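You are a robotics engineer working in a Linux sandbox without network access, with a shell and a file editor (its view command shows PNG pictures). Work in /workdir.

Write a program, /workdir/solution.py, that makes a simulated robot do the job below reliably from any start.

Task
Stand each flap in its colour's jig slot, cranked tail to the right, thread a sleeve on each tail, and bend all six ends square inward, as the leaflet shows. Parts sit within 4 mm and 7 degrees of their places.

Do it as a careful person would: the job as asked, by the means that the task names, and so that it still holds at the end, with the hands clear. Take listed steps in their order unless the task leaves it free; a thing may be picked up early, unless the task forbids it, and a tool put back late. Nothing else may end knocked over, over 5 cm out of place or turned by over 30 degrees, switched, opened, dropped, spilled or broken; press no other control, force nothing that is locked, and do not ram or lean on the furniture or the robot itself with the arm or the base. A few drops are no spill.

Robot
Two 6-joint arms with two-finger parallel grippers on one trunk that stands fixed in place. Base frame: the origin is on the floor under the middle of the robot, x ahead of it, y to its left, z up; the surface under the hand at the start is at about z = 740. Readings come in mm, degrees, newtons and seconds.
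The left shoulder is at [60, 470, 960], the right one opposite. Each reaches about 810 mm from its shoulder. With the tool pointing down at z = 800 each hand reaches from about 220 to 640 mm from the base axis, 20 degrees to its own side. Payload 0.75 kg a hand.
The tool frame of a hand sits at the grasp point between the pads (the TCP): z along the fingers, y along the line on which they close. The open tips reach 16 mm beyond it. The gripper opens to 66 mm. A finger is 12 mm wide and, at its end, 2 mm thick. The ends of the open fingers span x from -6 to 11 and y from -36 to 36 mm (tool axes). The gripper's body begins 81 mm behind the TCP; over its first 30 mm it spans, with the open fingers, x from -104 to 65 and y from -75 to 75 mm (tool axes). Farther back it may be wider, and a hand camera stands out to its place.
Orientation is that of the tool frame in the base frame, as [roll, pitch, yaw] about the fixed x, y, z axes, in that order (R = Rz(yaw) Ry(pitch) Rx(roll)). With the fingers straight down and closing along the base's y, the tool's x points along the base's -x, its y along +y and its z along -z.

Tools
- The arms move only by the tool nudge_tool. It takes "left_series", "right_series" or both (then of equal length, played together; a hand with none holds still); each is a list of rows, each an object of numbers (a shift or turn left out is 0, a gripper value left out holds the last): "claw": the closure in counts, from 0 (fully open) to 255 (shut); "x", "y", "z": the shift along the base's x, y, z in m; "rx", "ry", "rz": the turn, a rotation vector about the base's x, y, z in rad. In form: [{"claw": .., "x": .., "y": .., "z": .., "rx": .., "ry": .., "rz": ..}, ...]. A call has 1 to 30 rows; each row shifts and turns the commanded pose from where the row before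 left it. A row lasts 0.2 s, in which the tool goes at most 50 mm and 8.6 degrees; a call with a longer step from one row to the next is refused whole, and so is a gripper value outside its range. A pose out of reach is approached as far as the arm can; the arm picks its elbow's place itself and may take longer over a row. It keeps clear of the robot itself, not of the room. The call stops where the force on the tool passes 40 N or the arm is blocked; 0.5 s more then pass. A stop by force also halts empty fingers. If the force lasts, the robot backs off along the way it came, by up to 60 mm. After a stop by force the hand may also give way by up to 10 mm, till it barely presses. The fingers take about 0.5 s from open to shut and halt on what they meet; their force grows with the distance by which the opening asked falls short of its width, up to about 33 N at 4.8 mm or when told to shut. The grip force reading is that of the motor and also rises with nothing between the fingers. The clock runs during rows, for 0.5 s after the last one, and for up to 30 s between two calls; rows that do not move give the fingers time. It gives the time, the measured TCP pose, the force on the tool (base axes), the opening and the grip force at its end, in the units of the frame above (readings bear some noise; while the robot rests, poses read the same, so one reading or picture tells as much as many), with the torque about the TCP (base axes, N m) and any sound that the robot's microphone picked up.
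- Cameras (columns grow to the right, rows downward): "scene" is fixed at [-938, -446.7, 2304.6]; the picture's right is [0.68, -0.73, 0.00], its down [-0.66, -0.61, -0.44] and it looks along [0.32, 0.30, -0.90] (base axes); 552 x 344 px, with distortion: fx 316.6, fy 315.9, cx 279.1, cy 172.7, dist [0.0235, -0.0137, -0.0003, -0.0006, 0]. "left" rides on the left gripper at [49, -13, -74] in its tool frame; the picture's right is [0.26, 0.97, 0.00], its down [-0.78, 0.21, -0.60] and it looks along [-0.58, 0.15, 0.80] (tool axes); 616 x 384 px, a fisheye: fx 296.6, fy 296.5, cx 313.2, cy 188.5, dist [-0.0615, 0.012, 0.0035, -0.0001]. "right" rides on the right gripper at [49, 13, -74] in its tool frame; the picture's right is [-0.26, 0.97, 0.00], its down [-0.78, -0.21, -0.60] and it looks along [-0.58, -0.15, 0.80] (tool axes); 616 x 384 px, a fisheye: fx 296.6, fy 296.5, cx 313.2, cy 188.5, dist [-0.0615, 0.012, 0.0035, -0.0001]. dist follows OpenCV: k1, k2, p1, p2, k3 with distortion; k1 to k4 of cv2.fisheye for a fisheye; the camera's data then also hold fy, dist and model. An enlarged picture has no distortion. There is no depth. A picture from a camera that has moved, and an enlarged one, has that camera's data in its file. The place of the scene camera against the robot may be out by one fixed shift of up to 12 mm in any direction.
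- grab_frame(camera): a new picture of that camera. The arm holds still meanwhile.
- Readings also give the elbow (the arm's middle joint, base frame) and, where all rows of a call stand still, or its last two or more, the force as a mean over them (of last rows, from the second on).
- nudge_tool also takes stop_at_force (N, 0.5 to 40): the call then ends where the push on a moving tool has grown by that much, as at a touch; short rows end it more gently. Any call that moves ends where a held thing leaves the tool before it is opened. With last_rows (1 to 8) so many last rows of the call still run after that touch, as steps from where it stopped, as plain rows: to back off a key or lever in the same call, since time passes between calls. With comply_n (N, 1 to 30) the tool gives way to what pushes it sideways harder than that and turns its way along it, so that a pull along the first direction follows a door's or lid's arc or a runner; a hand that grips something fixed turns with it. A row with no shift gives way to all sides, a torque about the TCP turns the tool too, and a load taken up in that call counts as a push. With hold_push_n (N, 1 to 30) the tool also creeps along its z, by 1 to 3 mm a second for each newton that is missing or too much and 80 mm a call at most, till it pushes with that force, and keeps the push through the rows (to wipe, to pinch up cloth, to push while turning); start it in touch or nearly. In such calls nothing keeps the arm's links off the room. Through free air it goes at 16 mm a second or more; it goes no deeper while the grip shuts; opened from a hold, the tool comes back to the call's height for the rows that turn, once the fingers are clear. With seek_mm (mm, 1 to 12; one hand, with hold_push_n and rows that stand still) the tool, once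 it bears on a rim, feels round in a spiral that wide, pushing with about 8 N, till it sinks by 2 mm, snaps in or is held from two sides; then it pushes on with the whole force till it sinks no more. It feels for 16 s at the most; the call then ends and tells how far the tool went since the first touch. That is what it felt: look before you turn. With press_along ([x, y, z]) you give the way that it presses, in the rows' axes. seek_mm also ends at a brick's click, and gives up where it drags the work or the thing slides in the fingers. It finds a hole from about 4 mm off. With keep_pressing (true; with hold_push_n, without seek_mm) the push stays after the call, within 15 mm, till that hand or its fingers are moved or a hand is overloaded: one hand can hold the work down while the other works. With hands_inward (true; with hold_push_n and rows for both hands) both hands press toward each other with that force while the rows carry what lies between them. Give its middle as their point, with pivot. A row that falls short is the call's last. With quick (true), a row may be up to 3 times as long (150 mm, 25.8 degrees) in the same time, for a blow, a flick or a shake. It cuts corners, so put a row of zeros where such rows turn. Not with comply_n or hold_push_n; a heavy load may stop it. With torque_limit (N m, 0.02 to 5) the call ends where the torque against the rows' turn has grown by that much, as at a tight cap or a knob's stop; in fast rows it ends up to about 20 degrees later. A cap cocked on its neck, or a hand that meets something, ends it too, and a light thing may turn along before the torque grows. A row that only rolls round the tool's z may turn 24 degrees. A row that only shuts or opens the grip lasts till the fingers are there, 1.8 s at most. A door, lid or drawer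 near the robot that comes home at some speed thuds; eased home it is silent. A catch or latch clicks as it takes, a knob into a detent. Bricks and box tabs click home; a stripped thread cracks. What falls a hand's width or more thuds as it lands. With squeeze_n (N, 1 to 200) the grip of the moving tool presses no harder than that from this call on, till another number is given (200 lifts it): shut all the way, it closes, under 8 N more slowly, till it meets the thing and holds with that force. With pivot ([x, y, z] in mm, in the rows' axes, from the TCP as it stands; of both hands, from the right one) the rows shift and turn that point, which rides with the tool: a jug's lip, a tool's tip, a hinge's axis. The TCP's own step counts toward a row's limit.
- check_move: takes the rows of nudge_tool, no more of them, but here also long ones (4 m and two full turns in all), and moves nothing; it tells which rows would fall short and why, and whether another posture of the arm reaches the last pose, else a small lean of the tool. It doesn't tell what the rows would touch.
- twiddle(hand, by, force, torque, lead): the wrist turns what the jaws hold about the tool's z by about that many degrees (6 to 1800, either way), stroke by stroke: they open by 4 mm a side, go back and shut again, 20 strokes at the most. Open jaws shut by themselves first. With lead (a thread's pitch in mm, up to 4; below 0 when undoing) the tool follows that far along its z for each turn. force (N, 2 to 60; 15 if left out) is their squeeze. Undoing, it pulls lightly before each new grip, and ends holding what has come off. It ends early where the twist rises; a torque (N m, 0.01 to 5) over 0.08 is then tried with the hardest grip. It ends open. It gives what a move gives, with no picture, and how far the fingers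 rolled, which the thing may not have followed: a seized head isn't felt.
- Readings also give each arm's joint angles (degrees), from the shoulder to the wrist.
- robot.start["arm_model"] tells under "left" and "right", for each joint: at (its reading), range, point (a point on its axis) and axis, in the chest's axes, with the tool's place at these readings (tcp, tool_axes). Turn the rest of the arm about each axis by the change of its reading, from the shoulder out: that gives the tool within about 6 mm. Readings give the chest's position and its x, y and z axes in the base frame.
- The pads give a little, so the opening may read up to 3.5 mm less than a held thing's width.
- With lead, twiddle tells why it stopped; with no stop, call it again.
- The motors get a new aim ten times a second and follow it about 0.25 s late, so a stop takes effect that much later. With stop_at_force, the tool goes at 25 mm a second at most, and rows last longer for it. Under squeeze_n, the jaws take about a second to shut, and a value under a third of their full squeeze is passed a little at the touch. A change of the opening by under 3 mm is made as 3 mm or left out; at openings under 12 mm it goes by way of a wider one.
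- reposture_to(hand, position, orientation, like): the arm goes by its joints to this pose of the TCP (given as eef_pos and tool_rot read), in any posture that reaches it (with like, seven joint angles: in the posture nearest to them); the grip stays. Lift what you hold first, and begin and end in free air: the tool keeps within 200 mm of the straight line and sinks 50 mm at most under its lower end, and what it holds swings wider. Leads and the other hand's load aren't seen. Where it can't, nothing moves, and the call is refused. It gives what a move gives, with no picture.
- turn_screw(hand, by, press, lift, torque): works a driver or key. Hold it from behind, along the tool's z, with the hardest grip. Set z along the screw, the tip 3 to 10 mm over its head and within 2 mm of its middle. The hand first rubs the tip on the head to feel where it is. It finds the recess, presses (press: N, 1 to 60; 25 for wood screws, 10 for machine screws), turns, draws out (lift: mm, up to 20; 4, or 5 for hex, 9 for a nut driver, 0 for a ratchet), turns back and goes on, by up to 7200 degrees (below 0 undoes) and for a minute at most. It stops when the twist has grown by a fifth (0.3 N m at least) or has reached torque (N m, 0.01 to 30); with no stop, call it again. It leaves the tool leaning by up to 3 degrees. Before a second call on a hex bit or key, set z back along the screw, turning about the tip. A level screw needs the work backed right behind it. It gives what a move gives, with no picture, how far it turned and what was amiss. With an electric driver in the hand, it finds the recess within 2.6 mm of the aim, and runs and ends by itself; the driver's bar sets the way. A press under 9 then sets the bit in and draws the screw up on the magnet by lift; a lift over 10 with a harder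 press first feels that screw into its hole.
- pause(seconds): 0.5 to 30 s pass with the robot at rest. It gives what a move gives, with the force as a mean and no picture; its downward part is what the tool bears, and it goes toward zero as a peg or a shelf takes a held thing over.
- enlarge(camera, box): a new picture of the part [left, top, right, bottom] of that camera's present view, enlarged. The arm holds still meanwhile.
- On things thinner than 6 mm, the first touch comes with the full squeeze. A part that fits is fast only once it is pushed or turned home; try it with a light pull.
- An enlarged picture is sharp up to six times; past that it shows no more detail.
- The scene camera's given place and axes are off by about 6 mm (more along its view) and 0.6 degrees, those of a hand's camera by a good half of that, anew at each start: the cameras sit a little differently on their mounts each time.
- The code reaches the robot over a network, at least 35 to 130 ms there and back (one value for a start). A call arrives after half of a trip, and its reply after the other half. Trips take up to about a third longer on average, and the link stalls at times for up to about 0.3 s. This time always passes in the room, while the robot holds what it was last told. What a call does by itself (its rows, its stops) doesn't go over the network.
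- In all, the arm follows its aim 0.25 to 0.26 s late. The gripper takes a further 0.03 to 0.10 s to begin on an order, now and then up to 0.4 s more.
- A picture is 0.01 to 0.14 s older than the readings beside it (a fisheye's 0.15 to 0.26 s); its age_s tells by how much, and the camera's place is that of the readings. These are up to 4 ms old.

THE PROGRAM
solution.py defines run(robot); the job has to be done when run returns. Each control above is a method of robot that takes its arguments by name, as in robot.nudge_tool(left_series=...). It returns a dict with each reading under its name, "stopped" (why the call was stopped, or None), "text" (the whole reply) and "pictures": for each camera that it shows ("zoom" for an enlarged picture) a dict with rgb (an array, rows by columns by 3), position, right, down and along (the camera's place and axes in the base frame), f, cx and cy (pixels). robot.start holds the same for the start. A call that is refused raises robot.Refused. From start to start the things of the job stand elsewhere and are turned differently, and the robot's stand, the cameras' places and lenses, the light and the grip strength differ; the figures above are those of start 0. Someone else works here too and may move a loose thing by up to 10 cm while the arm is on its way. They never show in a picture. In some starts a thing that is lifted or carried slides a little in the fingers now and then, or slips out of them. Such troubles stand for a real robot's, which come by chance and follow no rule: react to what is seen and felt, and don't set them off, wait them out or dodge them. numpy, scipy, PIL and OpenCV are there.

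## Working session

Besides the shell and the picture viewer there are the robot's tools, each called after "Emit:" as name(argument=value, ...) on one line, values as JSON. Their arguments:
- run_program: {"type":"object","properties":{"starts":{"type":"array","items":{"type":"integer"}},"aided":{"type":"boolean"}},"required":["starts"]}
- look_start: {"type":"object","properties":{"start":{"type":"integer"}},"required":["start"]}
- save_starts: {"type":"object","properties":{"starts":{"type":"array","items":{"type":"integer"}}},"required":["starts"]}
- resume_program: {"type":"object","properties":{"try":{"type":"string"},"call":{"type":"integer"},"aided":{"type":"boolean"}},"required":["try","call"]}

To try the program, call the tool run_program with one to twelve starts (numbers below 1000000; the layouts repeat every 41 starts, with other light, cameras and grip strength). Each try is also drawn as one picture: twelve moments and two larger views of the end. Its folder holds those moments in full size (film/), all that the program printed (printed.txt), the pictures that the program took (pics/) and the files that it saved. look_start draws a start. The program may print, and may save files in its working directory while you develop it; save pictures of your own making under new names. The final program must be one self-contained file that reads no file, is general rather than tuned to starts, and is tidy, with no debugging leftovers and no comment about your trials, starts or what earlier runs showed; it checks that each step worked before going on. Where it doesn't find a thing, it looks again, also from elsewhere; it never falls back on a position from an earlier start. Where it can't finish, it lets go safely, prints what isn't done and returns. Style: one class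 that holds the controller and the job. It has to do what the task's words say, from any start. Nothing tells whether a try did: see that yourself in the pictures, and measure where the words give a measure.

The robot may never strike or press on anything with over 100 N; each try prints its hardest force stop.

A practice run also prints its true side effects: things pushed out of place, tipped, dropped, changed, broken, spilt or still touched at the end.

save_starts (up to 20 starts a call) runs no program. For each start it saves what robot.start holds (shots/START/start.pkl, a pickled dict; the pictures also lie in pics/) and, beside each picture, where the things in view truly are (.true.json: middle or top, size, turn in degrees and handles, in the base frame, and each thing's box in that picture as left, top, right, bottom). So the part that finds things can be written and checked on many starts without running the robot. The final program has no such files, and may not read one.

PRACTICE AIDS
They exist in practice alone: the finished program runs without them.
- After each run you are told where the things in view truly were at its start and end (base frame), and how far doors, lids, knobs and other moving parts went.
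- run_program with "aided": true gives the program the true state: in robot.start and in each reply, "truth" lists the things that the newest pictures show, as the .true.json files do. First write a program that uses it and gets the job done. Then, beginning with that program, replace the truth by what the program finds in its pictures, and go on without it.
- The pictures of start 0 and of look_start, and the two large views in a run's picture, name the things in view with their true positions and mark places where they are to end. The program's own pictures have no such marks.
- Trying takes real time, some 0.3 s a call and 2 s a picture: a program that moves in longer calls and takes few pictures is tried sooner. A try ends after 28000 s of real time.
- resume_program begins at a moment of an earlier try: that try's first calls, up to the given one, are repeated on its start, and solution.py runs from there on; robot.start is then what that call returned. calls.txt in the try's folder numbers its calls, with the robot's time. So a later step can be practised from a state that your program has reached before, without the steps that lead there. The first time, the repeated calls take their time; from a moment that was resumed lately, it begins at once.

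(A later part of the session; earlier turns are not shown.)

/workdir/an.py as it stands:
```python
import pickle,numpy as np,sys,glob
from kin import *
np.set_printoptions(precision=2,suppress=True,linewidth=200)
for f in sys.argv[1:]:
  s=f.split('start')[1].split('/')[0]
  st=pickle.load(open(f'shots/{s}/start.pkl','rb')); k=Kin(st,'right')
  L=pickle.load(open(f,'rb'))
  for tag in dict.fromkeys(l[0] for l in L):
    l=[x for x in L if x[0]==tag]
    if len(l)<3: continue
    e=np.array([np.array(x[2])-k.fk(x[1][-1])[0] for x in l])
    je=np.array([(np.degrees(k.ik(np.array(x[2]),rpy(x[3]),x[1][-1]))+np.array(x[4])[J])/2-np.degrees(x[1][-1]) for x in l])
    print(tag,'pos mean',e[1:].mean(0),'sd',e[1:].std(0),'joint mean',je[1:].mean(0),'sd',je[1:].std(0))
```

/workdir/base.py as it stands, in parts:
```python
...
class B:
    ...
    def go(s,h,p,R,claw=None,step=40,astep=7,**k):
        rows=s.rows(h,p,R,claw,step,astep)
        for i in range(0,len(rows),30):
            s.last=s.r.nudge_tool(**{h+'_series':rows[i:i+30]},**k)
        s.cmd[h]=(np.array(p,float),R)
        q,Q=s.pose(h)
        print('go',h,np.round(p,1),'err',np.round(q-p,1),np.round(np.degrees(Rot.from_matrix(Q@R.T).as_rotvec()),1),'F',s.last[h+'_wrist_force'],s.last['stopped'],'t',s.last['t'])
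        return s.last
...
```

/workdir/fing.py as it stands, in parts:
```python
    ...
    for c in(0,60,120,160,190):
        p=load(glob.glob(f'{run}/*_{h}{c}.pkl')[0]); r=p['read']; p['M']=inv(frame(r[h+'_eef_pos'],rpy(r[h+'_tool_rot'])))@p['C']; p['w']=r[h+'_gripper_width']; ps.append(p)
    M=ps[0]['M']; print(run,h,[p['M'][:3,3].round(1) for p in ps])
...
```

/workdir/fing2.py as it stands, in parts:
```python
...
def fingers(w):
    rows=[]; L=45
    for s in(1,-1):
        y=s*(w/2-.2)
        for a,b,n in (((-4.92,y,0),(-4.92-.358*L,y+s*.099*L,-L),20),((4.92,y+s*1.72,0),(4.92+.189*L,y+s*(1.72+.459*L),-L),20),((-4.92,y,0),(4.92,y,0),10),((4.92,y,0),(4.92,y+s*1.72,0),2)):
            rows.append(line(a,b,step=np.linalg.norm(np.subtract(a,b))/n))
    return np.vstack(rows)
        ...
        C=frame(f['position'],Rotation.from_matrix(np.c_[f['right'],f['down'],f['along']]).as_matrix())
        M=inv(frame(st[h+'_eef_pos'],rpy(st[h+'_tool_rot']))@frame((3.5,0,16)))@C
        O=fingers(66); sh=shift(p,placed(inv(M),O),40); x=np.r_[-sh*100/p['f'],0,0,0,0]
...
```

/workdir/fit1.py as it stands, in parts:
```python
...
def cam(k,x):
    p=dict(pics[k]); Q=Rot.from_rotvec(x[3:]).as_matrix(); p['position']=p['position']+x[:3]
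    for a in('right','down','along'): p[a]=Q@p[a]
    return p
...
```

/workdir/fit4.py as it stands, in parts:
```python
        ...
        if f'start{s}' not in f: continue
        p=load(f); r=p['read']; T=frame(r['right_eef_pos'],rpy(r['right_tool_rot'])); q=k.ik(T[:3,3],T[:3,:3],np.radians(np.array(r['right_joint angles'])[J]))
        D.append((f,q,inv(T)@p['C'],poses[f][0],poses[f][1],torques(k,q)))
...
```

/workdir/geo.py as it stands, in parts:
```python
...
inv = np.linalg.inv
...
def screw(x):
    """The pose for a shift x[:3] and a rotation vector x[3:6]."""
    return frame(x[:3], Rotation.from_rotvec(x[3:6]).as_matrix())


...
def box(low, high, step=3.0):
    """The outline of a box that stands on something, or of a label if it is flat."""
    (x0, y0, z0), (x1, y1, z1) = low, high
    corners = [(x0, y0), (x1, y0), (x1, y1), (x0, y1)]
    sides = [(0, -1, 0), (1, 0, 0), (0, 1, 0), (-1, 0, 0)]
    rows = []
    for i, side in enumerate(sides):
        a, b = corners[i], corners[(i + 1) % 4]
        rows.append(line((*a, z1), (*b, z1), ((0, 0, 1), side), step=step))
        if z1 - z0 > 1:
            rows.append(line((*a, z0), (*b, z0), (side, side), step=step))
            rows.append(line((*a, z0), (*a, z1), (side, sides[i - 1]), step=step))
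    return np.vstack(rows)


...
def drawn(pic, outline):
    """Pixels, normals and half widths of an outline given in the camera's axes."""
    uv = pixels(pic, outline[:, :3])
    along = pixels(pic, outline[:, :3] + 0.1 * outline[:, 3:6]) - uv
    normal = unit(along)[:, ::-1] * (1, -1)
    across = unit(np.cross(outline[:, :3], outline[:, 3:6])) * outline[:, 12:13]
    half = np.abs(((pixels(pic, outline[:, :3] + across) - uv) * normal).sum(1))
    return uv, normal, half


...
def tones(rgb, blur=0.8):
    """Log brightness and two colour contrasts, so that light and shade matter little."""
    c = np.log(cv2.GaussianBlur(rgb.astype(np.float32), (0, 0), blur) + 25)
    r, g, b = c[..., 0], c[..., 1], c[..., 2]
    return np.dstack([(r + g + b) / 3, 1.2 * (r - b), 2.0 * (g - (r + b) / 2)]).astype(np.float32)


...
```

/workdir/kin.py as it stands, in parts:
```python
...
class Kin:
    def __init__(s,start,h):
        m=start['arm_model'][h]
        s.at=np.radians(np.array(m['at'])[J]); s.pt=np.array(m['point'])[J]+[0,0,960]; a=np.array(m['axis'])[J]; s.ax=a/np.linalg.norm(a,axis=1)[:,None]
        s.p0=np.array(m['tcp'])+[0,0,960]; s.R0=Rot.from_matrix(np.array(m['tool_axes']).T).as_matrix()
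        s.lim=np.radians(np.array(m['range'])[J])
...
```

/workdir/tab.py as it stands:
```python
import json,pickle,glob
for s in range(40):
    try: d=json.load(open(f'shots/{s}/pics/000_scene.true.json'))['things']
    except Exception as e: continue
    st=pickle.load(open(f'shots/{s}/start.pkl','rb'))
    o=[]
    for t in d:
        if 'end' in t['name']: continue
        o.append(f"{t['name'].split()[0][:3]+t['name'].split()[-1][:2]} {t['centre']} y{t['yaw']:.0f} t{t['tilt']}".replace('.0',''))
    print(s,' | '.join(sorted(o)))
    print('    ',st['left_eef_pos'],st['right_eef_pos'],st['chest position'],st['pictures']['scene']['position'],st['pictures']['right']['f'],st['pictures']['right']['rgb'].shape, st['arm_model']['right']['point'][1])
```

```bash
mkdir -p /workdir/old && cd /workdir && mv an.py fit0.py fit1.py fit2.py fit3.py tab.py old/ && cat > job.py <<'E'
"""Stand three flaps in their jig, thread a sleeve on each tail and bend the six ends inward.

Lengths are in mm. The work frame has its origin in the middle of the jig plate's top, x away
from the robot and z up. A hand's frame has the tool's axes and its origin between the fingertips.
A flap's frame has its origin in the middle of its foot, x toward the tail and z up.
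"""
from types import SimpleNamespace

import cv2
import numpy as np
from numpy.linalg import inv, norm
from scipy.spatial.transform import Rotation

DEG = np.pi / 180


# ---------------------------------------------------------------- poses

def frame(p=(0, 0, 0), R=np.eye(3)):
    T = np.eye(4)
    T[:3, :3], T[:3, 3] = R, p
    return T


def shift(x=0, y=0, z=0):
    return frame((x, y, z))


def turn(axes, degrees):
    return frame(R=Rotation.from_euler(axes, degrees, degrees=True).as_matrix())


def screw(x):
    """The pose for a shift x[:3] and a rotation vector x[3:6]."""
    return frame(x[:3], cv2.Rodrigues(np.array(x[3:6], float))[0])


def unscrew(T):
    return np.r_[T[:3, 3], Rotation.from_matrix(T[:3, :3]).as_rotvec()]


def carry(T, P):
    return np.asarray(P, float) @ T[:3, :3].T + T[:3, 3]


def unit(v):
    return v / np.maximum(norm(v, axis=-1, keepdims=True), 1e-9)


def pointing(place, heading, tilt):
    """A hand at a place that points along a heading, tilted up from straight down, camera below."""
    return frame(place) @ turn('z', heading) @ turn('y', 180 - tilt)


def spread(*sigmas):
    return np.diag(np.hstack(sigmas) ** 2)


def slopes(function, x, steps):
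    """The Jacobian of a function by finite steps, one column for each row of steps."""
    base = function(x)
    return np.array([(function(x + 1e-3 * step) - base) * 1e3 for step in steps]).T


# ---------------------------------------------------------------- outlines
# An outline has a row for each sample of an edge or a wire: place (0:3), direction (3:6), the
# normals of the faces that meet there (6:12; zero if it shows all round) and the wire's radius (12).

def line(a, b, faces=((0, 0, 0), (0, 0, 0)), radius=0.0, step=3.0):
    a, b = np.array(a, float), np.array(b, float)
    n = max(1, round(norm(b - a) / step))
    rest = np.r_[unit(b - a), faces[0], faces[1], radius]
    return np.c_[a + np.outer((np.arange(n) + 0.5) / n, b - a), np.tile(rest, (n, 1))]


def box(low, high, step=3.0):
    """The outline of a box that stands on something, or of a label if it is flat."""
    (x0, y0, z0), (x1, y1, z1) = low, high
    corners = [(x0, y0), (x1, y0), (x1, y1), (x0, y1)]
    sides = [(0, -1, 0), (1, 0, 0), (0, 1, 0), (-1, 0, 0)]
    rows = []
    for i, side in enumerate(sides):
        a, b = corners[i], corners[(i + 1) % 4]
        rows.append(line((*a, z1), (*b, z1), ((0, 0, 1), side), step=step))
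        if z1 > z0:
            rows.append(line((*a, z0), (*b, z0), (side, side), step=step))
            rows.append(line((*a, z0), (*a, z1), (side, sides[i - 1]), step=step))
    return np.vstack(rows)


def wire(points, radius, step=2.0):
    """A wire through points (x, z) of a flap's plane."""
    return np.vstack([line((a[0], 0, a[1]), (b[0], 0, b[1]), radius=radius, step=step)
                      for a, b in zip(points, points[1:])])


def placed(T, outline):
    turned = outline[:, 3:12].reshape(-1, 3) @ T[:3, :3].T
    return np.c_[carry(T, outline[:, :3]), turned.reshape(-1, 9), outline[:, 12]]


def in_sight(eye, outline, solids):
    """Which samples face the eye and lie behind none of the solids, each a pose and a box in it."""
    to_eye = unit(eye - outline[:, :3])
    facing = np.maximum((to_eye * outline[:, 6:9]).sum(1), (to_eye * outline[:, 9:12]).sum(1))
    seen = (facing > 0.08) | ~outline[:, 6:12].any(1)
    for pose, low, high in solids:
        origin = carry(inv(pose), eye)
        ray = carry(inv(pose), outline[:, :3]) - origin + 1e-9
        a, b = (np.add(low, 0.4) - origin) / ray, (np.subtract(high, 0.4) - origin) / ray
        near, far = np.minimum(a, b).max(1), np.maximum(a, b).min(1)
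        seen &= (near > far) | (near > 1) | (far < 0)
    return seen


def finger_corners(width, side, back):
    """A finger's cross-section at some way back from its tip: inner and outer far, inner and outer near."""
    inner, outer = width / 2 - 0.2 + 0.099 * back, width / 2 + 1.52 + 0.459 * back
    return np.array([(x, side * y, -back) for x in (-4.92 - 0.358 * back, 4.92 + 0.189 * back) for y in (inner, outer)])


def finger_outline(width):
    rows = []
    for side in (1, -1):
        tip, root = finger_corners(width, side, 0), finger_corners(width, side, 36)
        rows += [line(tip[0], root[0], step=1.5), line(tip[3], root[3], step=1.5),
                 line(tip[0], tip[2], step=0.7), line(tip[2], tip[3], step=0.8)]
    return np.vstack(rows)


# ---------------------------------------------------------------- fitting outlines to enlarged pictures

def pixels(pic, P):
    """Where points, given in the camera's axes, lie in the picture."""
    return P[..., :2] / np.maximum(P[..., 2:3], 1.0) * pic.f + pic.centre


def drawn(pic, outline):
    """Pixels, normals and half widths of an outline given in the camera's axes."""
    uv = pixels(pic, outline[:, :3])
    normal = unit(pixels(pic, outline[:, :3] + 0.1 * outline[:, 3:6]) - uv)[:, ::-1] * (1, -1)
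    across = unit(np.cross(outline[:, :3], outline[:, 3:6])) * outline[:, 12:]
    return uv, normal, np.abs(((pixels(pic, outline[:, :3] + across) - uv) * normal).sum(1))


def sample(image, uv, border=cv2.BORDER_REPLICATE):
    grid = np.asarray(uv, np.float32).reshape(len(uv), -1, 2)
    out = cv2.remap(image, grid[..., 0], grid[..., 1], cv2.INTER_LINEAR, borderMode=border)
    return out.reshape(uv.shape[:-1] + image.shape[2:])


def unmasked(pic, uv):
    return sample(pic.free, uv, cv2.BORDER_CONSTANT) > 0.5


def tones(rgb):
    """Log brightness and two colour contrasts, so that light and shade matter little."""
    r, g, b = cv2.split(np.log(cv2.GaussianBlur(rgb.astype(np.float32), (0, 0), 0.8) + 25))
    return np.dstack([(r + g + b) / 3, 1.2 * (r - b), 2 * g - r - b])


def responses(pic, uv, normal, half, offsets):
    """How much the picture looks like each sample's edge or wire at each offset along its normal."""
    along = normal[:, ::-1] * (1, -1)

    def contrast(at):
        middle = uv[:, None] + at[..., None] * normal[:, None]
        change = sum(side * sample(pic.tones, middle + (k * along + side * normal)[:, None])
                     for k in (-2, 0, 2) for side in (1, -1))
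        return norm(change, axis=-1) / 3

    half = np.where(half > 0, np.maximum(half, 1.2), 0)[:, None]
    first = contrast(offsets - half)
    return np.sqrt(first * contrast(offsets + half)) if half.any() else first


def match(pic, outline, reach):
    """The nearest good match across each sample: its pixel, the normal and a weight."""
    uv, normal, half = drawn(pic, outline)
    step = max(0.5, reach / 16)
    offsets = np.arange(-16, 17) * step
    r = responses(pic, uv, normal, half, offsets)
    peak = np.pad((r[:, 1:-1] >= r[:, :-2]) & (r[:, 1:-1] > r[:, 2:]), ((0, 0), (1, 1)))
    merit = peak * r / (r + 0.25) * np.exp(-0.5 * (offsets / (0.6 * reach)) ** 2)
    i, k = np.arange(len(uv)), np.clip(merit.argmax(1), 1, len(offsets) - 2)
    a, b, c = r[i, k - 1], r[i, k], r[i, k + 1]
    found = uv + (offsets[k] + step * np.clip(0.5 * (a - c) / np.minimum(a - 2 * b + c, -1e-6), -0.5, 0.5))[:, None] * normal
    return found, normal, (merit[i, k] > 0) * unmasked(pic, uv) * unmasked(pic, found) * b ** 2 / (b ** 2 + 0.08 ** 2)


def peaks(score, count, size):
    """The indices of the highest local maxima of a 2-D array."""
    tops = np.argwhere(score >= cv2.dilate(score, np.ones((size, size))))
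    return tops[np.argsort(-score[tuple(tops.T)])[:count]]


def best_shifts(pic, outline, reach, count):
    """The shifts of a whole outline in the picture that lay it best on edges."""
    uv, normal, half = drawn(pic, outline[::max(1, len(outline) // 300)])
    offsets = np.arange(-int(1.5 * reach), int(1.5 * reach) + 1.0)
    r = responses(pic, uv, normal, half, offsets)
    r = cv2.GaussianBlur(r / (r + 0.15), (0, 0), sigmaX=2.0, sigmaY=0.01)
    grid = np.stack(np.meshgrid(*[np.arange(-reach, reach + 1, 2.0)] * 2), -1)
    index = np.clip(np.rint(grid @ normal.T - offsets[0]).astype(int), 0, len(offsets) - 1)
    score = r[np.arange(len(uv)), index].mean(-1) * (1 - 0.15 * (norm(grid, axis=-1) / reach) ** 2)
    return [grid[i, j] for i, j in peaks(score, count, 5)]


def fit(pic, model, cov, tries=3):
    """Fit an outline, given in the camera's axes by model(x), to a picture; x is 0 within cov beforehand.

    The result has x, its covariance, the share of the unmasked samples that lie on edges and their count.
    """
    root, zero = np.linalg.cholesky(cov), np.zeros(len(cov))
    eye = np.eye(len(cov))
    first = model(zero)
    best = SimpleNamespace(x=zero, cov=cov, share=0.0, count=0, merit=-np.inf, outline=first)
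    keep = (first[:, 2] > 15) & (np.abs(pixels(pic, first[:, :3]) - pic.centre).max(1) < 0.65 * len(pic.rgb))
    shown = unmasked(pic, pixels(pic, first[:, :3]))[keep]
    if shown.sum() < 8:
        return best

    def spots(y):
        return pixels(pic, model(root @ y)[keep, :3])

    def step(y, found, normal, weight, reach):
        def misses(y):
            return ((spots(y) - found) * normal).sum(1)
        miss, jacobian, change = misses(y), slopes(misses, y, eye), zero
        for part in (2, 3, 4, 5):
            w = weight / (1 + ((miss + jacobian @ change) / max(reach / part, 0.6)) ** 2) ** 2 / max(reach / 3, 1.5) ** 2
            information = jacobian.T @ (jacobian * w[:, None]) + eye
            change = -np.linalg.solve(information, jacobian.T @ (w * miss) + y)
        return y + change, information, np.abs(miss + jacobian @ change)

    motion = slopes(lambda y: spots(y)[shown].ravel(), zero, eye)
    doubt = 3 * np.sqrt(2 * np.mean((motion ** 2).sum(1)))
    reaches = [r for r in (20, 14, 10) if r < doubt / 2] + [7, 5, 3, 3]
    for offset in best_shifts(pic, first[keep][shown], np.clip(doubt, 6, 110), tries):
        y = np.linalg.solve(motion.T @ motion + eye * shown.sum(), motion.T @ np.tile(offset, shown.sum()))
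        for reach in reaches:
            found, normal, weight = match(pic, model(root @ y)[keep], reach)
            y, information, miss = step(y, found, normal, weight, reach)
        count = unmasked(pic, spots(y)).sum()
        share = (weight * (miss < 1.5)).sum() / max(count, 0.7 * shown.sum())
        merit = share - 0.003 * y @ y
        if merit > best.merit:
            best = SimpleNamespace(x=root @ y, cov=root @ inv(information) @ root.T, share=share, count=count,
                                   merit=merit, outline=model(root @ y)[keep])
    return best


# ---------------------------------------------------------------- the things of the job

SLOTS = [shift(y=y) @ turn('z', -90) for y in (130, 0, -130)]
RACKS = [shift(-30, y, -12) for y in (260, 325, 390)]
BLOCK_TOP = 34
SOLIDS = ([(shift(), (-44.7, -194.6, -12), (44.7, 194.6, 0)), (shift(-30, -330), (-17.7, -90, -12), (17.7, 90, -2))]
          + [(slot, (-52, -12, 0), (52, 12, BLOCK_TOP)) for slot in SLOTS]
          + [(rack, (-50, -8.8, 0), (50, 8.8, 22)) for rack in RACKS])
LABEL = (-30, -38, 0), (30, -17, 0)
FURNITURE = np.vstack([placed(pose, box(low, high)) for pose, low, high in SOLIDS]
                      + [placed(slot, box(*LABEL)) for slot in SLOTS]
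                      + [box((-190, -440, -12), (130, 440, -12), step=12)])

WIRE = 1.15
MESH = (-42, -2, 0), (42, 2, 78)
FRAME = np.vstack([wire([(-40, 106), (-40, 14), (-26, 1.2), (26, 1.2), (40, 14), (40, 75), (35.5, 83), (50, 92), (50, 124)], WIRE),
                   wire([(-38, 76.5), (38, 76.5)], 0.6, step=4)])
END_LENGTH = 32
PIVOTS = {'tail': (50, 0, 124), 'leg': (-40, 0, 106)}
END = wire([(0, 0), (0, END_LENGTH)], WIRE)
FLAP = np.vstack([FRAME] + [placed(frame(pivot), END) for pivot in PIVOTS.values()])

# ---------------------------------------------------------------- the robot

JOINTS = [0, 1, 3, 4, 5, 6]
TIP = shift(4, 0, 15.7)
MASSES = np.array([0, 0.8, 0.35, 0.35, 0.1, 0.75])
SAG = np.array([0, 0.2, 0.2, 0.3, 0.3, 0]) * DEG
FRICTION = np.array([0.45, 0.7, 0.65, 0.4, 0.4, 0.4]) * DEG
LOCAL_ERROR = spread([0.7] * 3, [0.25 * DEG] * 3)
ARM_ERROR = spread([1 * DEG] * 3, [2.2 * DEG] * 3, [0.3 * DEG] * 3, [1 * DEG] * 3, [1] * 3, [0.35 * DEG] * 3, np.diag(LOCAL_ERROR) ** 0.5)
GRIPS = {'left': pointing((-25, 0, 48), 0, 45), 'right': pointing((25, 0, 48), 180, 45)}


class Trouble(Exception):
    """A step did not work."""


class FlapJob:
    """Drives the two arms by what their cameras see.

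    The readings miss the true hands by degrees, so a Kalman filter keeps the work frame's pose and, for
    each arm, joint offsets, give under gravity, a fixed error of the hand and an error that holds only
    near the present posture. Every picture of the jig, racks or strip corrects it.
    """

    def __init__(self, robot):
        self.robot, self.reading = robot, robot.start
        self.left, self.right = self.new_arm('left', 6), self.new_arm('right', 30)
        self.work, self.state, self.cov = shift(), np.zeros(54), np.zeros((54, 54))
        self.flaps = [rack @ turn('x', -3) for rack in RACKS]

    # ------------------------------------------------------------ kinematics

    def new_arm(self, name, first):
        start, model = self.robot.start, self.robot.start['arm_model'][name]
        chest, lens = np.array(start['chest position']), start['pictures'][name]
        axes = Rotation.from_matrix(np.c_[lens['right'], lens['down'], lens['along']]).as_matrix()
        return SimpleNamespace(
            name=name, errors=slice(first, first + 24), local=slice(first + 18, first + 24), lens=lens,
            at=np.radians(model['at'])[JOINTS], limits=np.radians(model['range'])[JOINTS],
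            points=np.array(model['point'])[JOINTS] + chest, axes=unit(np.array(model['axis'])[JOINTS]),
            home=frame(model['tcp'] + chest, Rotation.from_matrix(np.transpose(model['tool_axes'])).as_matrix()),
            mount=inv(self.read_pose(name) @ TIP) @ frame(lens['position'], axes),
            command=None, looked=np.zeros(6), bias=np.zeros((2, 6)))

    def read_pose(self, name):
        return frame(self.reading[name + '_eef_pos']) @ turn('xyz', self.reading[name + '_tool_rot'])

    def width(self, arm):
        return self.reading[arm.name + '_gripper_width']

    @staticmethod
    def chain(arm, q):
        """The TCP's pose and the joints' axes and points by the maker's model, in the base frame."""
        T, axes, points = np.eye(4), np.empty((6, 3)), np.empty((6, 3))
        for i, (axis, point) in enumerate(zip(arm.axes, arm.points)):
            axes[i], points[i] = T[:3, :3] @ axis, carry(T, point)
            R = cv2.Rodrigues(axis * (q[i] - arm.at[i]))[0]
            T = T @ frame(point - R @ point, R)
        return T @ arm.home, axes, points

    def loads(self, arm, q):
        """The torques of the arm's own weight on its joints, in N m."""
        tcp, axes, points = self.chain(arm, q)
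        centres = np.vstack([(points[:5] + points[1:]) / 2, points[5] + tcp[:3, :3] @ (-10, 0, -10)])
        weights = np.triu(np.tile(MASSES * 9.81e-3, (6, 1)))
        moments = weights @ centres - weights.sum(1)[:, None] * points
        return axes[:, 1] * moments[:, 0] - axes[:, 0] * moments[:, 1]

    def solve(self, arm, forward, goal, q):
        """The joint angles near q at which forward(q) is the goal in the base frame, or None."""
        for _ in range(60):
            now, (_, axes, points) = forward(q), self.chain(arm, q)
            error = np.r_[goal[:3, 3] - now[:3, 3], 200 * unscrew(goal @ inv(now))[3:]]
            if norm(error) < 0.01:
                return q
            jacobian = np.vstack([np.cross(axes, now[:3, 3] - points).T, 200 * axes.T])
            change = np.linalg.solve(jacobian.T @ jacobian + np.eye(6), jacobian.T @ error)
            q = q + change * min(1, 0.3 / np.abs(change).max())
        return None

    def joints(self, arm):
        """The joint angles as read, refined by the finer reading of the pose."""
        q = np.radians(self.reading[arm.name + '_joint angles'])[JOINTS]
        tcp, axes, points = self.chain(arm, q)
        read = self.read_pose(arm.name)
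        jacobian = np.vstack([np.cross(axes, tcp[:3, 3] - points).T, 100 * axes.T])
        error = np.r_[read[:3, 3] - tcp[:3, 3], 100 * unscrew(read @ inv(tcp))[3:]]
        return q + np.linalg.solve(jacobian.T @ jacobian + 50 ** 2 * np.eye(6), jacobian.T @ error)

    def work_frame(self, state=None):
        return self.work @ screw((self.state if state is None else state)[:6])

    def hand(self, arm, q=None, state=None):
        """Where the hand truly is in the work frame."""
        q, state = self.joints(arm) if q is None else q, self.state if state is None else state
        offset, give, fixed, local = state[arm.errors].reshape(4, 6)
        tcp = self.chain(arm, q + offset + give * self.loads(arm, q))[0]
        return inv(self.work_frame(state)) @ tcp @ TIP @ screw(fixed + local)

    def joints_for(self, arm, goal, q=None):
        """The readings at which the hand is at a goal in the work frame, or None if it is out of reach."""
        work = self.work_frame()
        q = self.solve(arm, lambda q: work @ self.hand(arm, q), work @ goal, self.joints(arm) if q is None else q)
        if q is None or (q < arm.limits[:, 0] + 2 * DEG).any() or (q > arm.limits[:, 1] - 2 * DEG).any():
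            return None
        points = self.chain(arm, q)[2]
        return q if norm(points[4] - points[1]) < 598 else None

    # ------------------------------------------------------------ moving

    def call(self, tool, **arguments):
        try:
            reply = getattr(self.robot, tool)(**arguments)
        except self.robot.Refused as refusal:
            raise Trouble(f'the robot refused a move: {refusal}')
        if 't' in reply:
            self.reading = reply
        return reply

    def reposture(self, arm, q):
        """Go by the joints to a posture in free air; this also makes the commanded pose known."""
        aim = q - SAG * self.loads(arm, q)
        tcp = self.chain(arm, aim)[0]
        angles = Rotation.from_matrix(tcp[:3, :3]).as_euler('xyz', degrees=True)
        arm.command = None
        reply = self.call('reposture_to', hand=arm.name, position=tcp[:3, 3].tolist(), orientation=angles.tolist(),
                          like=np.insert(aim / DEG, 2, 0).tolist())
        if reply['stopped']:
            raise Trouble(f'the {arm.name} arm was stopped: {reply["stopped"]}')
        arm.command = aim

    def play(self, arm, aims, **options):
        """Send the motors through a list of aims, a row for each."""
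        rows, last = [], self.chain(arm, arm.command)[0]
        for aim in aims:
            tcp = self.chain(arm, aim)[0]
            step, rotation = tcp[:3, 3] - last[:3, 3], unscrew(tcp @ inv(last))[3:]
            parts = int(max(norm(step) / 48, norm(rotation) / (8.4 * DEG))) + 1
            rows += [dict(zip(('x', 'y', 'z', 'rx', 'ry', 'rz'), (np.r_[step / 1000, rotation] / parts).tolist()))] * parts
            last = tcp
        arm.command = None
        for i in range(0, len(rows), 30):
            reply = self.call('nudge_tool', **{arm.name + '_series': rows[i:i + 30]}, **options)
            if reply['stopped']:
                raise Trouble(f'the {arm.name} arm was stopped: {reply["stopped"]}')
        arm.command = aims[-1]

    def follow(self, arm, path, **options):
        """Move through joint readings, leading each joint by its sag and friction, and rest unstrained."""
        if arm.command is None:
            self.reposture(arm, self.joints(arm))
        aims, last, way = [], self.joints(arm), np.zeros(6)
        for q in path:
            moves = np.abs(q - last) > 0.15 * DEG
            way, last = np.where(moves, np.sign(q - last), way), np.where(moves, q, last)
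            rest = q - SAG * self.loads(arm, q) - arm.bias.mean(0)
            aims.append(rest + way * (FRICTION + (arm.bias[0] - arm.bias[1]) / 2))
        self.play(arm, aims + [aims[-1], aims[-1], rest], **options)
        self.landed(arm, path[-1], way)

    def landed(self, arm, q, way):
        miss = np.clip(self.joints(arm) - q, -0.5 * DEG, 0.5 * DEG)
        arm.bias += 0.3 * miss * np.array([way < 0, way > 0])

    def move(self, arm, *goals, pace=30, **options):
        """Move the hand in straight lines through goals in the work frame, at most pace mm in a row."""
        path, q, now = [], self.joints(arm), self.hand(arm)
        for goal in goals:
            step, rotation = goal[:3, 3] - now[:3, 3], unscrew(goal @ inv(now))[3:]
            count = int(max(norm(step), 270 * norm(rotation)) * 1.3 / pace) + 1
            for t in np.arange(1, count + 1) / count:
                t -= 0.3 * np.sin(2 * np.pi * t) / (2 * np.pi)
                q = self.joints_for(arm, frame(now[:3, 3] + t * step, cv2.Rodrigues(t * rotation)[0] @ now[:3, :3]), q)
                if q is None:
                    raise Trouble(f'a place is out of the {arm.name} arm\'s reach')
                path.append(q)
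            now = goal
        self.follow(arm, path, **options)

    def grip(self, arm, width, **options):
        claw = int(round(255 * (1 - width / 66)))
        self.call('nudge_tool', **{arm.name + '_series': [{'claw': claw}] * 3}, **options)
        return self.width(arm)

    # ------------------------------------------------------------ seeing

    def camera(self, arm):
        return self.hand(arm) @ arm.mount

    def picture(self, arm, ray, half):
        """An enlarged square picture round a ray in the camera's axes, with the fingers masked."""
        lens, angle = arm.lens, np.arctan2(norm(ray[:2]), ray[2])
        bent = angle * np.polyval([*lens['dist'][::-1], 1], angle ** 2) * unit(ray[:2])
        middle = np.array([lens['cx'], lens['cy']]) + lens['f'] * bent
        u, v = np.clip(np.rint(middle), half, np.array(lens['rgb'].shape[1::-1]) - half).astype(int).tolist()
        zoom = self.call('enlarge', camera=arm.name, box=[u - half, v - half, u + half, v + half])['pictures']['zoom']
        pic = SimpleNamespace(rgb=zoom['rgb'], tones=tones(zoom['rgb']), f=zoom['f'], centre=np.array([zoom['cx'], zoom['cy']]))
        free = np.pad(np.ones(np.subtract(pic.rgb.shape[:2], 8), np.float32), 4)
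        for side in (1, -1):
            corners = np.vstack([finger_corners(self.width(arm), side, back) for back in (0, 72)])
            hull = cv2.convexHull(np.rint(pixels(pic, carry(inv(arm.mount), corners))).astype(np.int32))
            cv2.fillConvexPoly(free, hull, 0)
            cv2.polylines(free, [hull], True, 0, 8)
        pic.free = free
        return pic

    def picture_of(self, arm, point, half):
        return self.picture(arm, carry(inv(self.camera(arm)), point), half)

    def calibrate_mount(self, arm):
        """Find the camera's place on the hand from the outline of the fingers."""
        cov = spread([3] * 3, [0.3 * DEG] * 3)
        for width, half in ((66, 170), (30, 100)):
            self.grip(arm, width)
            pic = self.picture(arm, carry(inv(arm.mount), (-3, 0, -5)), half)
            pic.free[4:-4, 4:-4] = 1
            outline = finger_outline(self.width(arm))
            found = fit(pic, lambda x: placed(inv(arm.mount @ screw(x)), outline), cov)
            if found.share < 0.45:
                raise Trouble(f'the {arm.name} fingers cannot be made out')
            arm.mount, cov = arm.mount @ screw(found.x), found.cov + spread([0.2] * 3, [0.02 * DEG] * 3)
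        self.grip(arm, 66)

    def solids(self, but=None):
        return SOLIDS + [(flap, *MESH) for i, flap in enumerate(self.flaps) if i != but]

    def fit_furniture(self, arm, pic):
        """Fit the fixed things to a picture; the result has the filter's state as it would be after that."""
        q, state, cov = self.joints(arm), self.state.copy(), self.cov.copy()
        memory = 0.95 * np.exp(-norm(q - arm.looked) / (25 * DEG))
        state[arm.local] *= memory
        cov[arm.local] *= memory
        cov[:, arm.local] *= memory
        cov[arm.local, arm.local] += (1 - memory ** 2) * LOCAL_ERROR
        camera = self.hand(arm, q, state) @ arm.mount
        jacobian = slopes(lambda s: unscrew(inv(camera) @ self.hand(arm, q, s) @ arm.mount), state, np.eye(len(state)))
        expected = jacobian @ cov @ jacobian.T
        outline = FURNITURE[in_sight(camera[:3, 3], FURNITURE, self.solids())]
        found = fit(pic, lambda x: placed(inv(camera @ screw(x)), outline), expected)
        gain = cov @ jacobian.T @ inv(expected)
        state += gain @ found.x
        for _ in range(2):
            state += gain @ unscrew(inv(self.hand(arm, q, state) @ arm.mount) @ camera @ screw(found.x))
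        found.state, found.state_cov = state, cov - gain @ (expected - found.cov) @ gain.T
        return found

    def orient(self, arm, point, half=120):
        """Look toward a point and correct the filter by the fixed things in view; tell if they were seen."""
        found = self.fit_furniture(arm, self.picture_of(arm, point, half))
        if found.share < 0.4 or found.count < 60:
            return False
        self.state, self.cov, arm.looked = found.state, found.state_cov, self.joints(arm)
        return True

    def fit_thing(self, arm, pic, pose, outline, cov, solids=()):
        """Fit an outline that stands near a pose in the work frame; the result has its true pose."""
        camera = self.camera(arm)
        outline = outline[in_sight(camera[:3, 3], placed(pose, outline), solids)]
        found = fit(pic, lambda x: placed(inv(camera) @ pose @ screw(x), outline), cov)
        found.pose = pose @ screw(found.x)
        return found

    def viewpoint(self, arm, point, heading, tilt, distance):
        """The hand's pose from which its camera sees a point clear of the fingers."""
        pose = pointing(point, heading, tilt)
        return pose @ frame(-arm.mount[:3, 3] - distance * unit(np.array([-0.27, 0, 1])))

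    def likely_jigs(self, arm, pic):
        """The jig's poses in the base frame at which the fixed things' edges best agree with a picture."""
        dx, dy = (cv2.Sobel(pic.tones, cv2.CV_32F, *order) / 4 for order in ((1, 0), (0, 1)))
        across = np.array([norm(np.cos(a) * dx + np.sin(a) * dy, axis=-1) for a in np.arange(12) * np.pi / 12], np.float32)
        edges = np.maximum(across - 1.5 * np.roll(across, 6, 0), 0)
        edges = np.array([cv2.GaussianBlur(cv2.dilate(e / (e + 0.2), np.ones((5, 5))), (0, 0), 2) for e in edges])
        edges = (edges - np.array([cv2.GaussianBlur(e, (0, 0), 12) for e in edges])) * pic.free
        camera = self.chain(arm, self.joints(arm))[0] @ TIP @ arm.mount
        outline = FURNITURE[in_sight(np.array([-200, 0, 400]), FURNITURE, SOLIDS)][::4]
        xs, ys, yaws = np.arange(320, 700, 6.0), np.arange(-520, 160, 6.0), np.arange(-24, 25, 4.0)
        score = np.zeros((len(yaws), len(xs), len(ys)), np.float32)
        for k, yaw in enumerate(yaws):
            for i, x in enumerate(xs):
                seen = placed(inv(camera) @ shift(x, 0, 770) @ turn('z', yaw), outline)
                P = seen[:, :3] + ys[:, None, None] * camera[1, :3]
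                uv = pixels(pic, P)
                along = pixels(pic, P + seen[:, 3:6]) - uv
                way = np.rint(np.arctan2(along[..., 1], along[..., 0]) * 12 / np.pi + 6).astype(int) % 12
                u, v = np.clip(np.rint(uv), 0, len(pic.rgb) - 1).astype(int).transpose(2, 0, 1)
                score[k, i] = edges[way, v, u].mean(1)
        return [shift(xs[i], ys[j], 770) @ turn('z', yaws[score[:, i, j].argmax()]) for i, j in peaks(score.max(0), 4, 7)]

    def find_jig(self):
        arm = self.right
        self.cov[:6, :6] = spread(30, 30, 3, 0.1 * DEG, 0.1 * DEG, 4 * DEG)
        self.cov[self.left.errors, self.left.errors] = self.cov[arm.errors, arm.errors] = ARM_ERROR
        for place in ((390, -250, 1090), (440, -160, 1100), (350, -350, 1100), (400, -60, 1100)):
            self.work = shift()
            self.move(arm, pointing(place, 0, 12))
            pic, tried = self.picture(arm, np.array([0, 0, 1.0]), 190), []
            for self.work in self.likely_jigs(arm, pic):
                tried.append((self.fit_furniture(arm, pic), self.work))
            found, self.work = max(tried, key=lambda pair: pair[0].merit)
            if found.share > 0.4 and found.count > 300:
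                self.state, self.cov, arm.looked = found.state, found.state_cov, self.joints(arm)
                return
        raise Trouble('the jig is not to be seen')

    def from_base(self, pose):
        return inv(self.work_frame()) @ pose

    def park(self, arm):
        side = 1 if arm is self.left else -1
        self.move(arm, self.from_base(pointing((330, side * 330, 1050), 0, 10)))

    def tour(self, arm, views):
        """Calibrate an arm by looking at the fixed things from several sides."""
        good = 0
        for point, heading, tilt, distance in views:
            goal = self.viewpoint(arm, point, heading, tilt, distance)
            if self.joints_for(arm, goal) is not None:
                self.move(arm, goal)
                good += self.orient(arm, point, 150)
        if good < 2:
            raise Trouble(f'the {arm.name} camera cannot make out the jig and racks')

    def prepare(self):
        for arm in (self.left, self.right):
            self.park(arm)
            self.calibrate_mount(arm)
        self.find_jig()
        self.tour(self.right, [((0, 0, 10), 0, 15, 380), ((0, 100, 10), 35, 30, 380), ((0, 0, 10), 85, 35, 380),
                               ((0, -130, 10), 40, 15, 320), ((0, -200, 0), -20, 15, 340)])
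        self.park(self.right)
        self.tour(self.left, [((-20, 230, 0), -40, 30, 430), ((-10, 130, 10), -80, 35, 450), ((-30, 300, 0), -55, 25, 380),
                              ((-30, 300, 0), -10, 25, 380)])
E
cat > dev.py <<'E'
import sys,os,pickle,time,traceback
sys.path.insert(0,'/workdir')
import job
from job import *
np.set_printoptions(precision=2,suppress=True,linewidth=200)
def overlay(pic,O,txt=''):
    im=np.ascontiguousarray(pic.rgb[:,:,::-1]).copy()
    im[pic.free<.5]=im[pic.free<.5]//2+np.array([50,0,0],np.uint8)
    if len(O):
      uv,n,h=drawn(pic,O)
      for s in(-1,1):
        for u,v in np.rint(uv+s*h[:,None]*n).astype(int):
            if 0<=u<im.shape[1]-1 and 0<=v<im.shape[0]-1: im[v:v+2,u:u+2]=(0,0,255)
    im=im[::-1,::-1].copy(); cv2.putText(im,txt,(4,18),0,.6,(0,255,255),2)
    return im
LOG=None
def log(*a):
    global LOG
    if LOG is None: LOG=open('log.txt','w')
    print(*a,file=LOG,flush=True)
_fit=job.fit
def fit(pic,model,cov,*a,**k):
    t=time.time(); r=_fit(pic,model,cov,*a,**k)
    who=sys._getframe(1).f_code.co_name; who2=sys._getframe(2).f_code.co_name
    sc=np.where(np.diag(cov)<.2**2,1/DEG,1); sc[:3]=1
    log(f'  fit p{pic.n} {who}<{who2} share {r.share:.2f} n {r.count} chi {r.x@inv(cov)@r.x:.0f} x',r.x*sc,'sd',np.sqrt(np.diag(r.cov))*sc,f'{time.time()-t:.1f}s')
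    pic.k=getattr(pic,'k',-1)+1
    os.makedirs('o',exist_ok=True); cv2.imwrite(f'o/{pic.n:03d}_{pic.k}.jpg',overlay(pic,r.outline,f'{pic.n} {who2} {r.share:.2f}'),[1,88])
    return r
job.fit=fit
def pose6(T): return np.r_[T[:3,3],Rotation.from_matrix(T[:3,:3]).as_euler('xyz',degrees=True)]
class Dev(FlapJob):
    calls=0; npic=0
    def call(s,tool,**a):
        r=super().call(tool,**a); s.calls+=1
        if r.get('stopped'): log('STOPPED',s.calls,r['text'][:600])
        return r
    def picture(s,arm,ray,half):
        p=super().picture(arm,ray,half); p.n=s.npic; s.npic+=1
        os.makedirs('p',exist_ok=True)
        pickle.dump(dict(rgb=p.rgb,f=p.f,centre=p.centre,free=p.free.astype(bool),hand=s.hand(arm),mount=arm.mount,arm=arm.name,q=s.joints(arm),width=s.width(arm),flaps=s.flaps,call=s.calls),open(f'p/{p.n:03d}.pkl','wb'))
        return p
    def landed(s,arm,q,way):
        now=s.joints(arm); e=s.hand(arm,now)[:3,3]-s.hand(arm,q)[:3,3]
        log(f'move c{s.calls} t{s.reading["t"]:.0f}',arm.name,sys._getframe(3).f_code.co_name,'at',s.hand(arm)[:3,3].round(1),'err',e.round(1),'q',(now/DEG).round(0),'dq',(now-q)/DEG,'F',s.reading[arm.name+'_wrist_force'],'w',s.width(arm))
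        with open('moves.pkl','ab') as f: pickle.dump((arm.name,q,now,way,s.loads(arm,q),arm.bias.copy(),SAG,FRICTION),f)
        super().landed(arm,q,way)
    def grip(s,arm,width,**k):
        w=super().grip(arm,width,**k); log(f'grip c{s.calls}',arm.name,width,'->',w,s.reading[arm.name+'_finger_force'],s.reading[arm.name+'_wrist_force']); return w
    def report(s):
        log('work',pose6(s.work_frame()))
        for a in(s.left,s.right):
            e=s.state[a.errors].reshape(4,6); log(a.name,'off',e[0]/DEG,'give',e[1]/DEG,'fixed',e[2,:3],e[2,3:]/DEG,'mount',a.mount[:3,3],'bias',a.bias.ravel()/DEG)
    def save(s,tag):
        d={k:v for k,v in s.__dict__.items() if k!='robot'}
        pickle.dump(d,open(f'cp_{tag}.pkl','wb')); log('CHECKPOINT',tag,'call',s.calls); print('checkpoint',tag,s.calls)
    @classmethod
    def load(c,robot,f):
        s=c.__new__(c); s.__dict__.update(pickle.load(open(f,'rb'))); s.robot=robot; return s
E
cat > ov.py <<'E'
import sys,glob,cv2,numpy as np
# ov.py run cols scale [numbers or ranges]
run=glob.glob(f'runs/{sys.argv[1]}*')[0]; cols=int(sys.argv[2]); sc=float(sys.argv[3]); fs=[]
for a in sys.argv[4:] or ['0-999']:
    if a[0] in'rg':
        import pickle
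        lo,hi=(a[1:].split('-')*2)[:2]
        for n in range(int(lo),int(hi)+1):
            im=pickle.load(open(f'{run}/p/{n:03d}.pkl','rb'))['rgb'][::-1,::-1,::-1].copy()
            if a[0]=='g': im=(255*(im/255.)**.6).astype(np.uint8)
            cv2.putText(im,str(n),(4,18),0,.6,(0,255,255),2); fs.append(im)
        continue
    lo,hi=(a.split('-')*2)[:2]
    fs+=[cv2.imread(f) for f in sorted(glob.glob(run+'/o/*.jpg')) if int(lo)<=int(f.split('/')[-1][:3])<=int(hi)]
ims=[cv2.resize(f,None,fx=sc,fy=sc,interpolation=cv2.INTER_AREA if sc<1 else cv2.INTER_CUBIC) for f in fs]
ims+=[ims[0]*0]*(-len(ims)%cols)
cv2.imwrite('v.png',np.vstack([np.hstack(ims[i:i+cols]) for i in range(0,len(ims),cols)]))
E
cat > solution.py <<'E'
import sys; sys.path.insert(0,'/workdir')
from dev import *
def run(robot):
    j=Dev(robot)
    try: j.prepare()
    finally: j.report()
    j.save('prep')
E
```

```text
(no output)
```

Emit:
run_program(starts=[0])

```text
start 0: the program ran to its end; ended at 53 s after 35 calls; force stops 0; side effects: none; picture: runs/011_start0/film.png
truly, at the start (base frame, mm): green leaf flap middle [435.0, 88.0, 820.0], turned 0.0 degrees; barrel sleeve middle [430.0, -510.0, 775.0], turned -90.0 degrees; white leaf flap middle [435.0, 23.0, 820.0], turned 0.0 degrees; barrel sleeve middle [430.0, -570.0, 775.0], turned -90.0 degrees; black leaf flap middle [435.0, 153.0, 820.0], turned 0.0 degrees; barrel sleeve middle [430.0, -630.0, 775.0], turned -90.0 degrees; black flap leg end middle [390.0, 155.0, 880.0], turned to -0.0 degrees (shut -110.0, open 110.0); green flap leg end middle [390.0, 90.0, 880.0], turned to -0.0 degrees (shut -110.0, open 110.0); white flap leg end middle [390.0, 25.0, 880.0], turned to 0.0 degrees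 (shut -110.0, open 110.0); flap jig middle [460.0, -240.0, 781.0], turned -90.0 degrees; flap work board middle [430.0, -240.0, 760.0], turned -90.0 degrees
truly, at the end (base frame, mm): green leaf flap middle [435.0, 88.0, 820.0], turned 0.0 degrees; barrel sleeve middle [430.0, -510.0, 775.0], turned -90.0 degrees; white leaf flap middle [435.0, 23.0, 820.0], turned 0.0 degrees; barrel sleeve middle [430.0, -570.0, 775.0], turned -90.0 degrees; black leaf flap middle [435.0, 153.0, 820.0], turned 0.0 degrees; barrel sleeve middle [430.0, -630.0, 775.0], turned -90.0 degrees; green flap leg end middle [390.0, 90.0, 880.0], turned to -0.0 degrees (shut -110.0, open 110.0); black flap leg end middle [390.0, 155.0, 880.0], turned to -0.0 degrees (shut -110.0, open 110.0); white flap leg end middle [390.0, 25.0, 880.0], turned to 0.0 degrees (shut -110.0, open 110.0); green flap tail end middle [480.0, 91.0, 898.0], turned to 0.0 degrees (shut -110.0, open 110.0); black flap tail end middle [480.0, 156.0, 898.0], turned to 0.0 degrees (shut -110.0, open 110.0); white flap tail end middle [480.0, 26.0, 898.0], turned to -0.0 degrees (shut -110.0, open 110.0); flap jig middle [460.0, -240.0, 781.0], turned -90.0 degrees; flap work board middle [430.0, -240.0, 760.0], turned -90.0 degrees
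truly, parts that move: black flap leg end turns from -110 (shut) to 110 (open) degrees: -0 at the start, -0 to -0 on the way, -0 at the end; green flap leg end turns from -110 (shut) to 110 (open) degrees: -0 at the start, -0 to -0 on the way, -0 at the end; white flap leg end turns from -110 (shut) to 110 (open) degrees: 0 at the start, 0 to 0 on the way, 0 at the end; white flap tail end turns from -110 (shut) to 110 (open) degrees: -0 at the start, -0 to -0 on the way, -0 at the end; black flap tail end turns from -110 (shut) to 110 (open) degrees: 0 at the start, 0 to 0 on the way, 0 at the end; green flap tail end turns from -110 (shut) to 110 (open) degrees: 0 at the start, 0 to 0 on the way, 0 at the end
checkpoint prep 35
```

```bash
cd /workdir; cat runs/011*/log.txt; python ov.py 011 5 0.55
```

```text
move c2 t4 left park at [ 331.3  331.5 1053. ] err [1.3 1.5 3. ] q [ 30. -16. 106.  -5.  81.  31.] dq [-0.23 -0.34 -0.19 -0.19 -0.06 -0.16] F [-0.4, 1.1, -1.7] w 66.0
grip c3 left 66 -> 66.0 0.1 [-1.6, 1.1, -1.2]
  fit p0 calibrate_mount<prepare share 0.97 n 138 chi 2 x [-0.8   2.6   1.74  0.16 -0.13  0.05] sd [0.41 0.28 0.18 0.18 0.22 0.07] 0.0s
grip c5 left 30 -> 30.0 0.1 [-1.7, 0.8, -0.9]
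  fit p1 calibrate_mount<prepare share 0.96 n 121 chi 1 x [ 0.24  0.1   0.13  0.08 -0.15 -0.03] sd [0.26 0.2  0.16 0.13 0.15 0.05] 0.0s
grip c7 left 66 -> 66.0 0.0 [0.9, 1.7, -0.5]
move c9 t11 right park at [ 331.  -331.9 1052.3] err [ 1.  -1.9  2.3] q [ 30. -17. 106.  -5.  81.  31.] dq [-0.16 -0.57  0.18 -0.35 -0.42 -0.04] F [-0.9, -0.8, -0.7] w 66.0
grip c10 right 66 -> 66.0 0.1 [-1.1, -1.8, -1.7]
  fit p2 calibrate_mount<prepare share 0.97 n 136 chi 2 x [-0.18  0.02  3.79  0.03 -0.07  0.05] sd [0.4  0.27 0.15 0.18 0.22 0.07] 0.0s
grip c12 right 30 -> 30.0 0.1 [-0.3, -0.1, -0.2]
  fit p3 calibrate_mount<prepare share 0.97 n 118 chi 0 x [ 0.02  0.    0.16  0.02 -0.03  0.01] sd [0.24 0.2  0.14 0.14 0.15 0.05] 0.0s
grip c14 right 66 -> 66.0 0.1 [-0.5, -0.5, -1.3]
move c15 t18 right find_jig at [ 391.3 -249.9 1093. ] err [1.3 0.1 3. ] q [37.  2. 80. -7. 89. 37.] dq [-0.03  0.29 -0.93 -0.13  0.61 -0.09] F [-0.1, 0.1, -0.4] w 66.0
  fit p4 fit_furniture<find_jig share 0.88 n 1363 chi 3 x [-28.92  -2.37  -8.85  -1.06   3.35   1.4 ] sd [0.79 0.97 0.54 0.14 0.08 0.05] 0.3s
  fit p4 fit_furniture<find_jig share 0.61 n 1344 chi 3 x [-25.99  -4.06  -9.26  -1.14   3.5    1.42] sd [1.22 1.15 0.65 0.17 0.13 0.08] 0.2s
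  fit p4 fit_furniture<find_jig share 0.62 n 1266 chi 1 x [-19.71   2.94 -13.2   -0.65   2.26   0.99] sd [1.59 1.53 0.88 0.19 0.18 0.12] 0.2s
  fit p4 fit_furniture<find_jig share 0.62 n 1248 chi 4 x [-53.71  10.61  -7.87  -0.63   2.19   0.95] sd [1.57 1.5  0.87 0.19 0.18 0.11] 0.2s
move c17 t24 right tour at [-125.8  -11.   266.9] err [1.7 0.1 1.4] q [ 44.  -7. 101. -12.  78.  47.] dq [-0.25 -0.11 -0.11  0.11 -0.31 -0.21] F [-0.5, 0.3, -0.7] w 66.0
  fit p5 fit_furniture<orient share 0.91 n 1128 chi 1 x [ 1.34 -0.99 -1.09 -0.05  0.11  0.06] sd [0.75 0.8  0.4  0.12 0.09 0.05] 0.0s
move c19 t27 right tour at [-148.4  -17.7  225.6] err [0.2 0.  1.8] q [ 41. -22. 127.  -6.  48.  10.] dq [-0.08 -0.28  0.01  0.1  -0.12  0.14] F [-0.8, 0.1, 0.0] w 66.0
  fit p6 fit_furniture<orient share 0.89 n 997 chi 0 x [ 0.51  0.11 -0.38 -0.15 -0.02  0.09] sd [0.64 0.74 0.36 0.11 0.08 0.05] 0.0s
move c21 t31 right tour at [  -6.9 -207.6  208.3] err [ 0.1 -0.2  1.8] q [ -13.   11.   95.   33.   84. -105.] dq [ 0.11 -0.17 -0.26 -0.32  0.16  0.18] F [-0.9, -0.1, -0.5] w 66.0
  fit p7 fit_furniture<orient share 0.90 n 897 chi 1 x [-0.67 -1.32 -2.46 -0.21  0.05 -0.06] sd [0.43 0.49 0.46 0.06 0.04 0.09] 0.1s
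move c23 t34 right tour at [ -66.9 -200.8  215.2] err [0.5 0.3 1.7] q [  0.  -9. 113.   9.  68. -42.] dq [ 0.15 -0.26 -0.   -0.16 -0.21  0.17] F [1.2, 0.2, 1.3] w 66.0
  fit p8 fit_furniture<orient share 0.84 n 746 chi 2 x [ 1.22 -0.96  0.01 -0.    0.02 -0.03] sd [0.8  0.7  0.32 0.12 0.12 0.08] 0.0s
move c25 t38 right tour at [-105.8 -172.4  222.1] err [-1.1  1.3  1.2] q [ 17. -16. 118. -11.  69.  41.] dq [ 0.42 -0.16 -0.08 -0.19  0.33  0.35] F [-1.9, 0.4, -0.1] w 66.0
  fit p9 fit_furniture<orient share 0.88 n 747 chi 1 x [-0.44 -0.44  0.06  0.07  0.01 -0.16] sd [0.64 0.65 0.31 0.11 0.09 0.06] 0.0s
move c27 t40 right park at [-141.8  -89.9  277.3] err [ 0.4  2.4 -1.8] q [ 31. -15. 107.  -6.  84.  32.] dq [ 0.11  0.41 -0.07  0.36 -0.17 -0.1 ] F [2.0, 1.9, 0.2] w 66.0
move c28 t44 left tour at [-183.5  386.1  245.3] err [-1.4  1.9 -2.1] q [ 60. -11. 113. -13.  51.  25.] dq [ 0.03 -0.19  0.5   0.01  0.01 -0.22] F [-1.8, 2.8, -1.5] w 66.0
  fit p10 fit_furniture<orient share 0.90 n 812 chi 2 x [ 7.22  4.69  5.8  -0.91 -1.97  1.28] sd [0.92 1.03 0.38 0.14 0.11 0.1 ] 0.3s
move c30 t47 left tour at [-40.2 389.4 252.4] err [1.2 1.6 2.6] q [ 30.   8.  91.  30.  61. -58.] dq [-0.37 -0.11 -0.26  0.25  0.41 -0.28] F [0.6, 0.6, 0.3] w 66.0
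  fit p11 fit_furniture<orient share 0.90 n 1312 chi 2 x [ 2.25 -2.39 -1.39 -0.01 -0.4  -0.37] sd [0.63 0.7  0.37 0.07 0.05 0.11] 0.1s
move c32 t49 left tour at [-113.3  445.7  231. ] err [ 2.  -0.4  3.3] q [ 39.  -8. 112.   8.  53. -17.] dq [-0.12 -0.26 -0.14 -0.01 -0.38  0.09] F [0.7, -0.4, -0.7] w 66.0
  fit p12 fit_furniture<orient share 0.89 n 655 chi 1 x [-0.    0.36 -0.3   0.2  -0.09  0.01] sd [0.63 0.68 0.31 0.09 0.08 0.09] 0.0s
move c34 t53 left tour at [-196.7  340.6  227.6] err [-3.1 -2.4 -0. ] q [ 71.   4.  98. -24.  68.  71.] dq [ 0.61 -0.01  0.1  -0.28 -0.2   0.54] F [0.1, -2.6, -0.5] w 66.0
  fit p13 fit_furniture<orient share 0.86 n 765 chi 1 x [0.46 1.   0.25 0.27 0.28 0.18] sd [0.63 0.78 0.43 0.12 0.08 0.06] 0.0s
work [ 470.29 -234.62  771.04   -0.02   -0.04    0.56]
left off [-0.8  -0.35  0.06  0.06 -0.16 -2.5 ] give [ 0.   -0.01 -0.   -0.09 -0.78  0.  ] fixed [-0.01 -0.14 -0.08] [ 0.33 -0.16  0.06] mount [ 42.46 -13.91 -89.25] bias [-0.18 -0.18 -0.05 -0.14 -0.13 -0.2   0.12 -0.09  0.05  0.07  0.06  0.18]
right off [ 0.22  0.12 -0.19  1.32 -2.83 -1.35] give [ 0.   -0.04 -0.07  0.11 -0.07  0.01] fixed [ 0.43  0.1  -0.19] [-0.15 -0.14 -0.03] mount [ 42.03  11.12 -87.08] bias [-0.04 -0.39 -0.25 -0.32 -0.32  0.05  0.12  0.16 -0.    0.14  0.25  0.06]
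CHECKPOINT prep call 35
```

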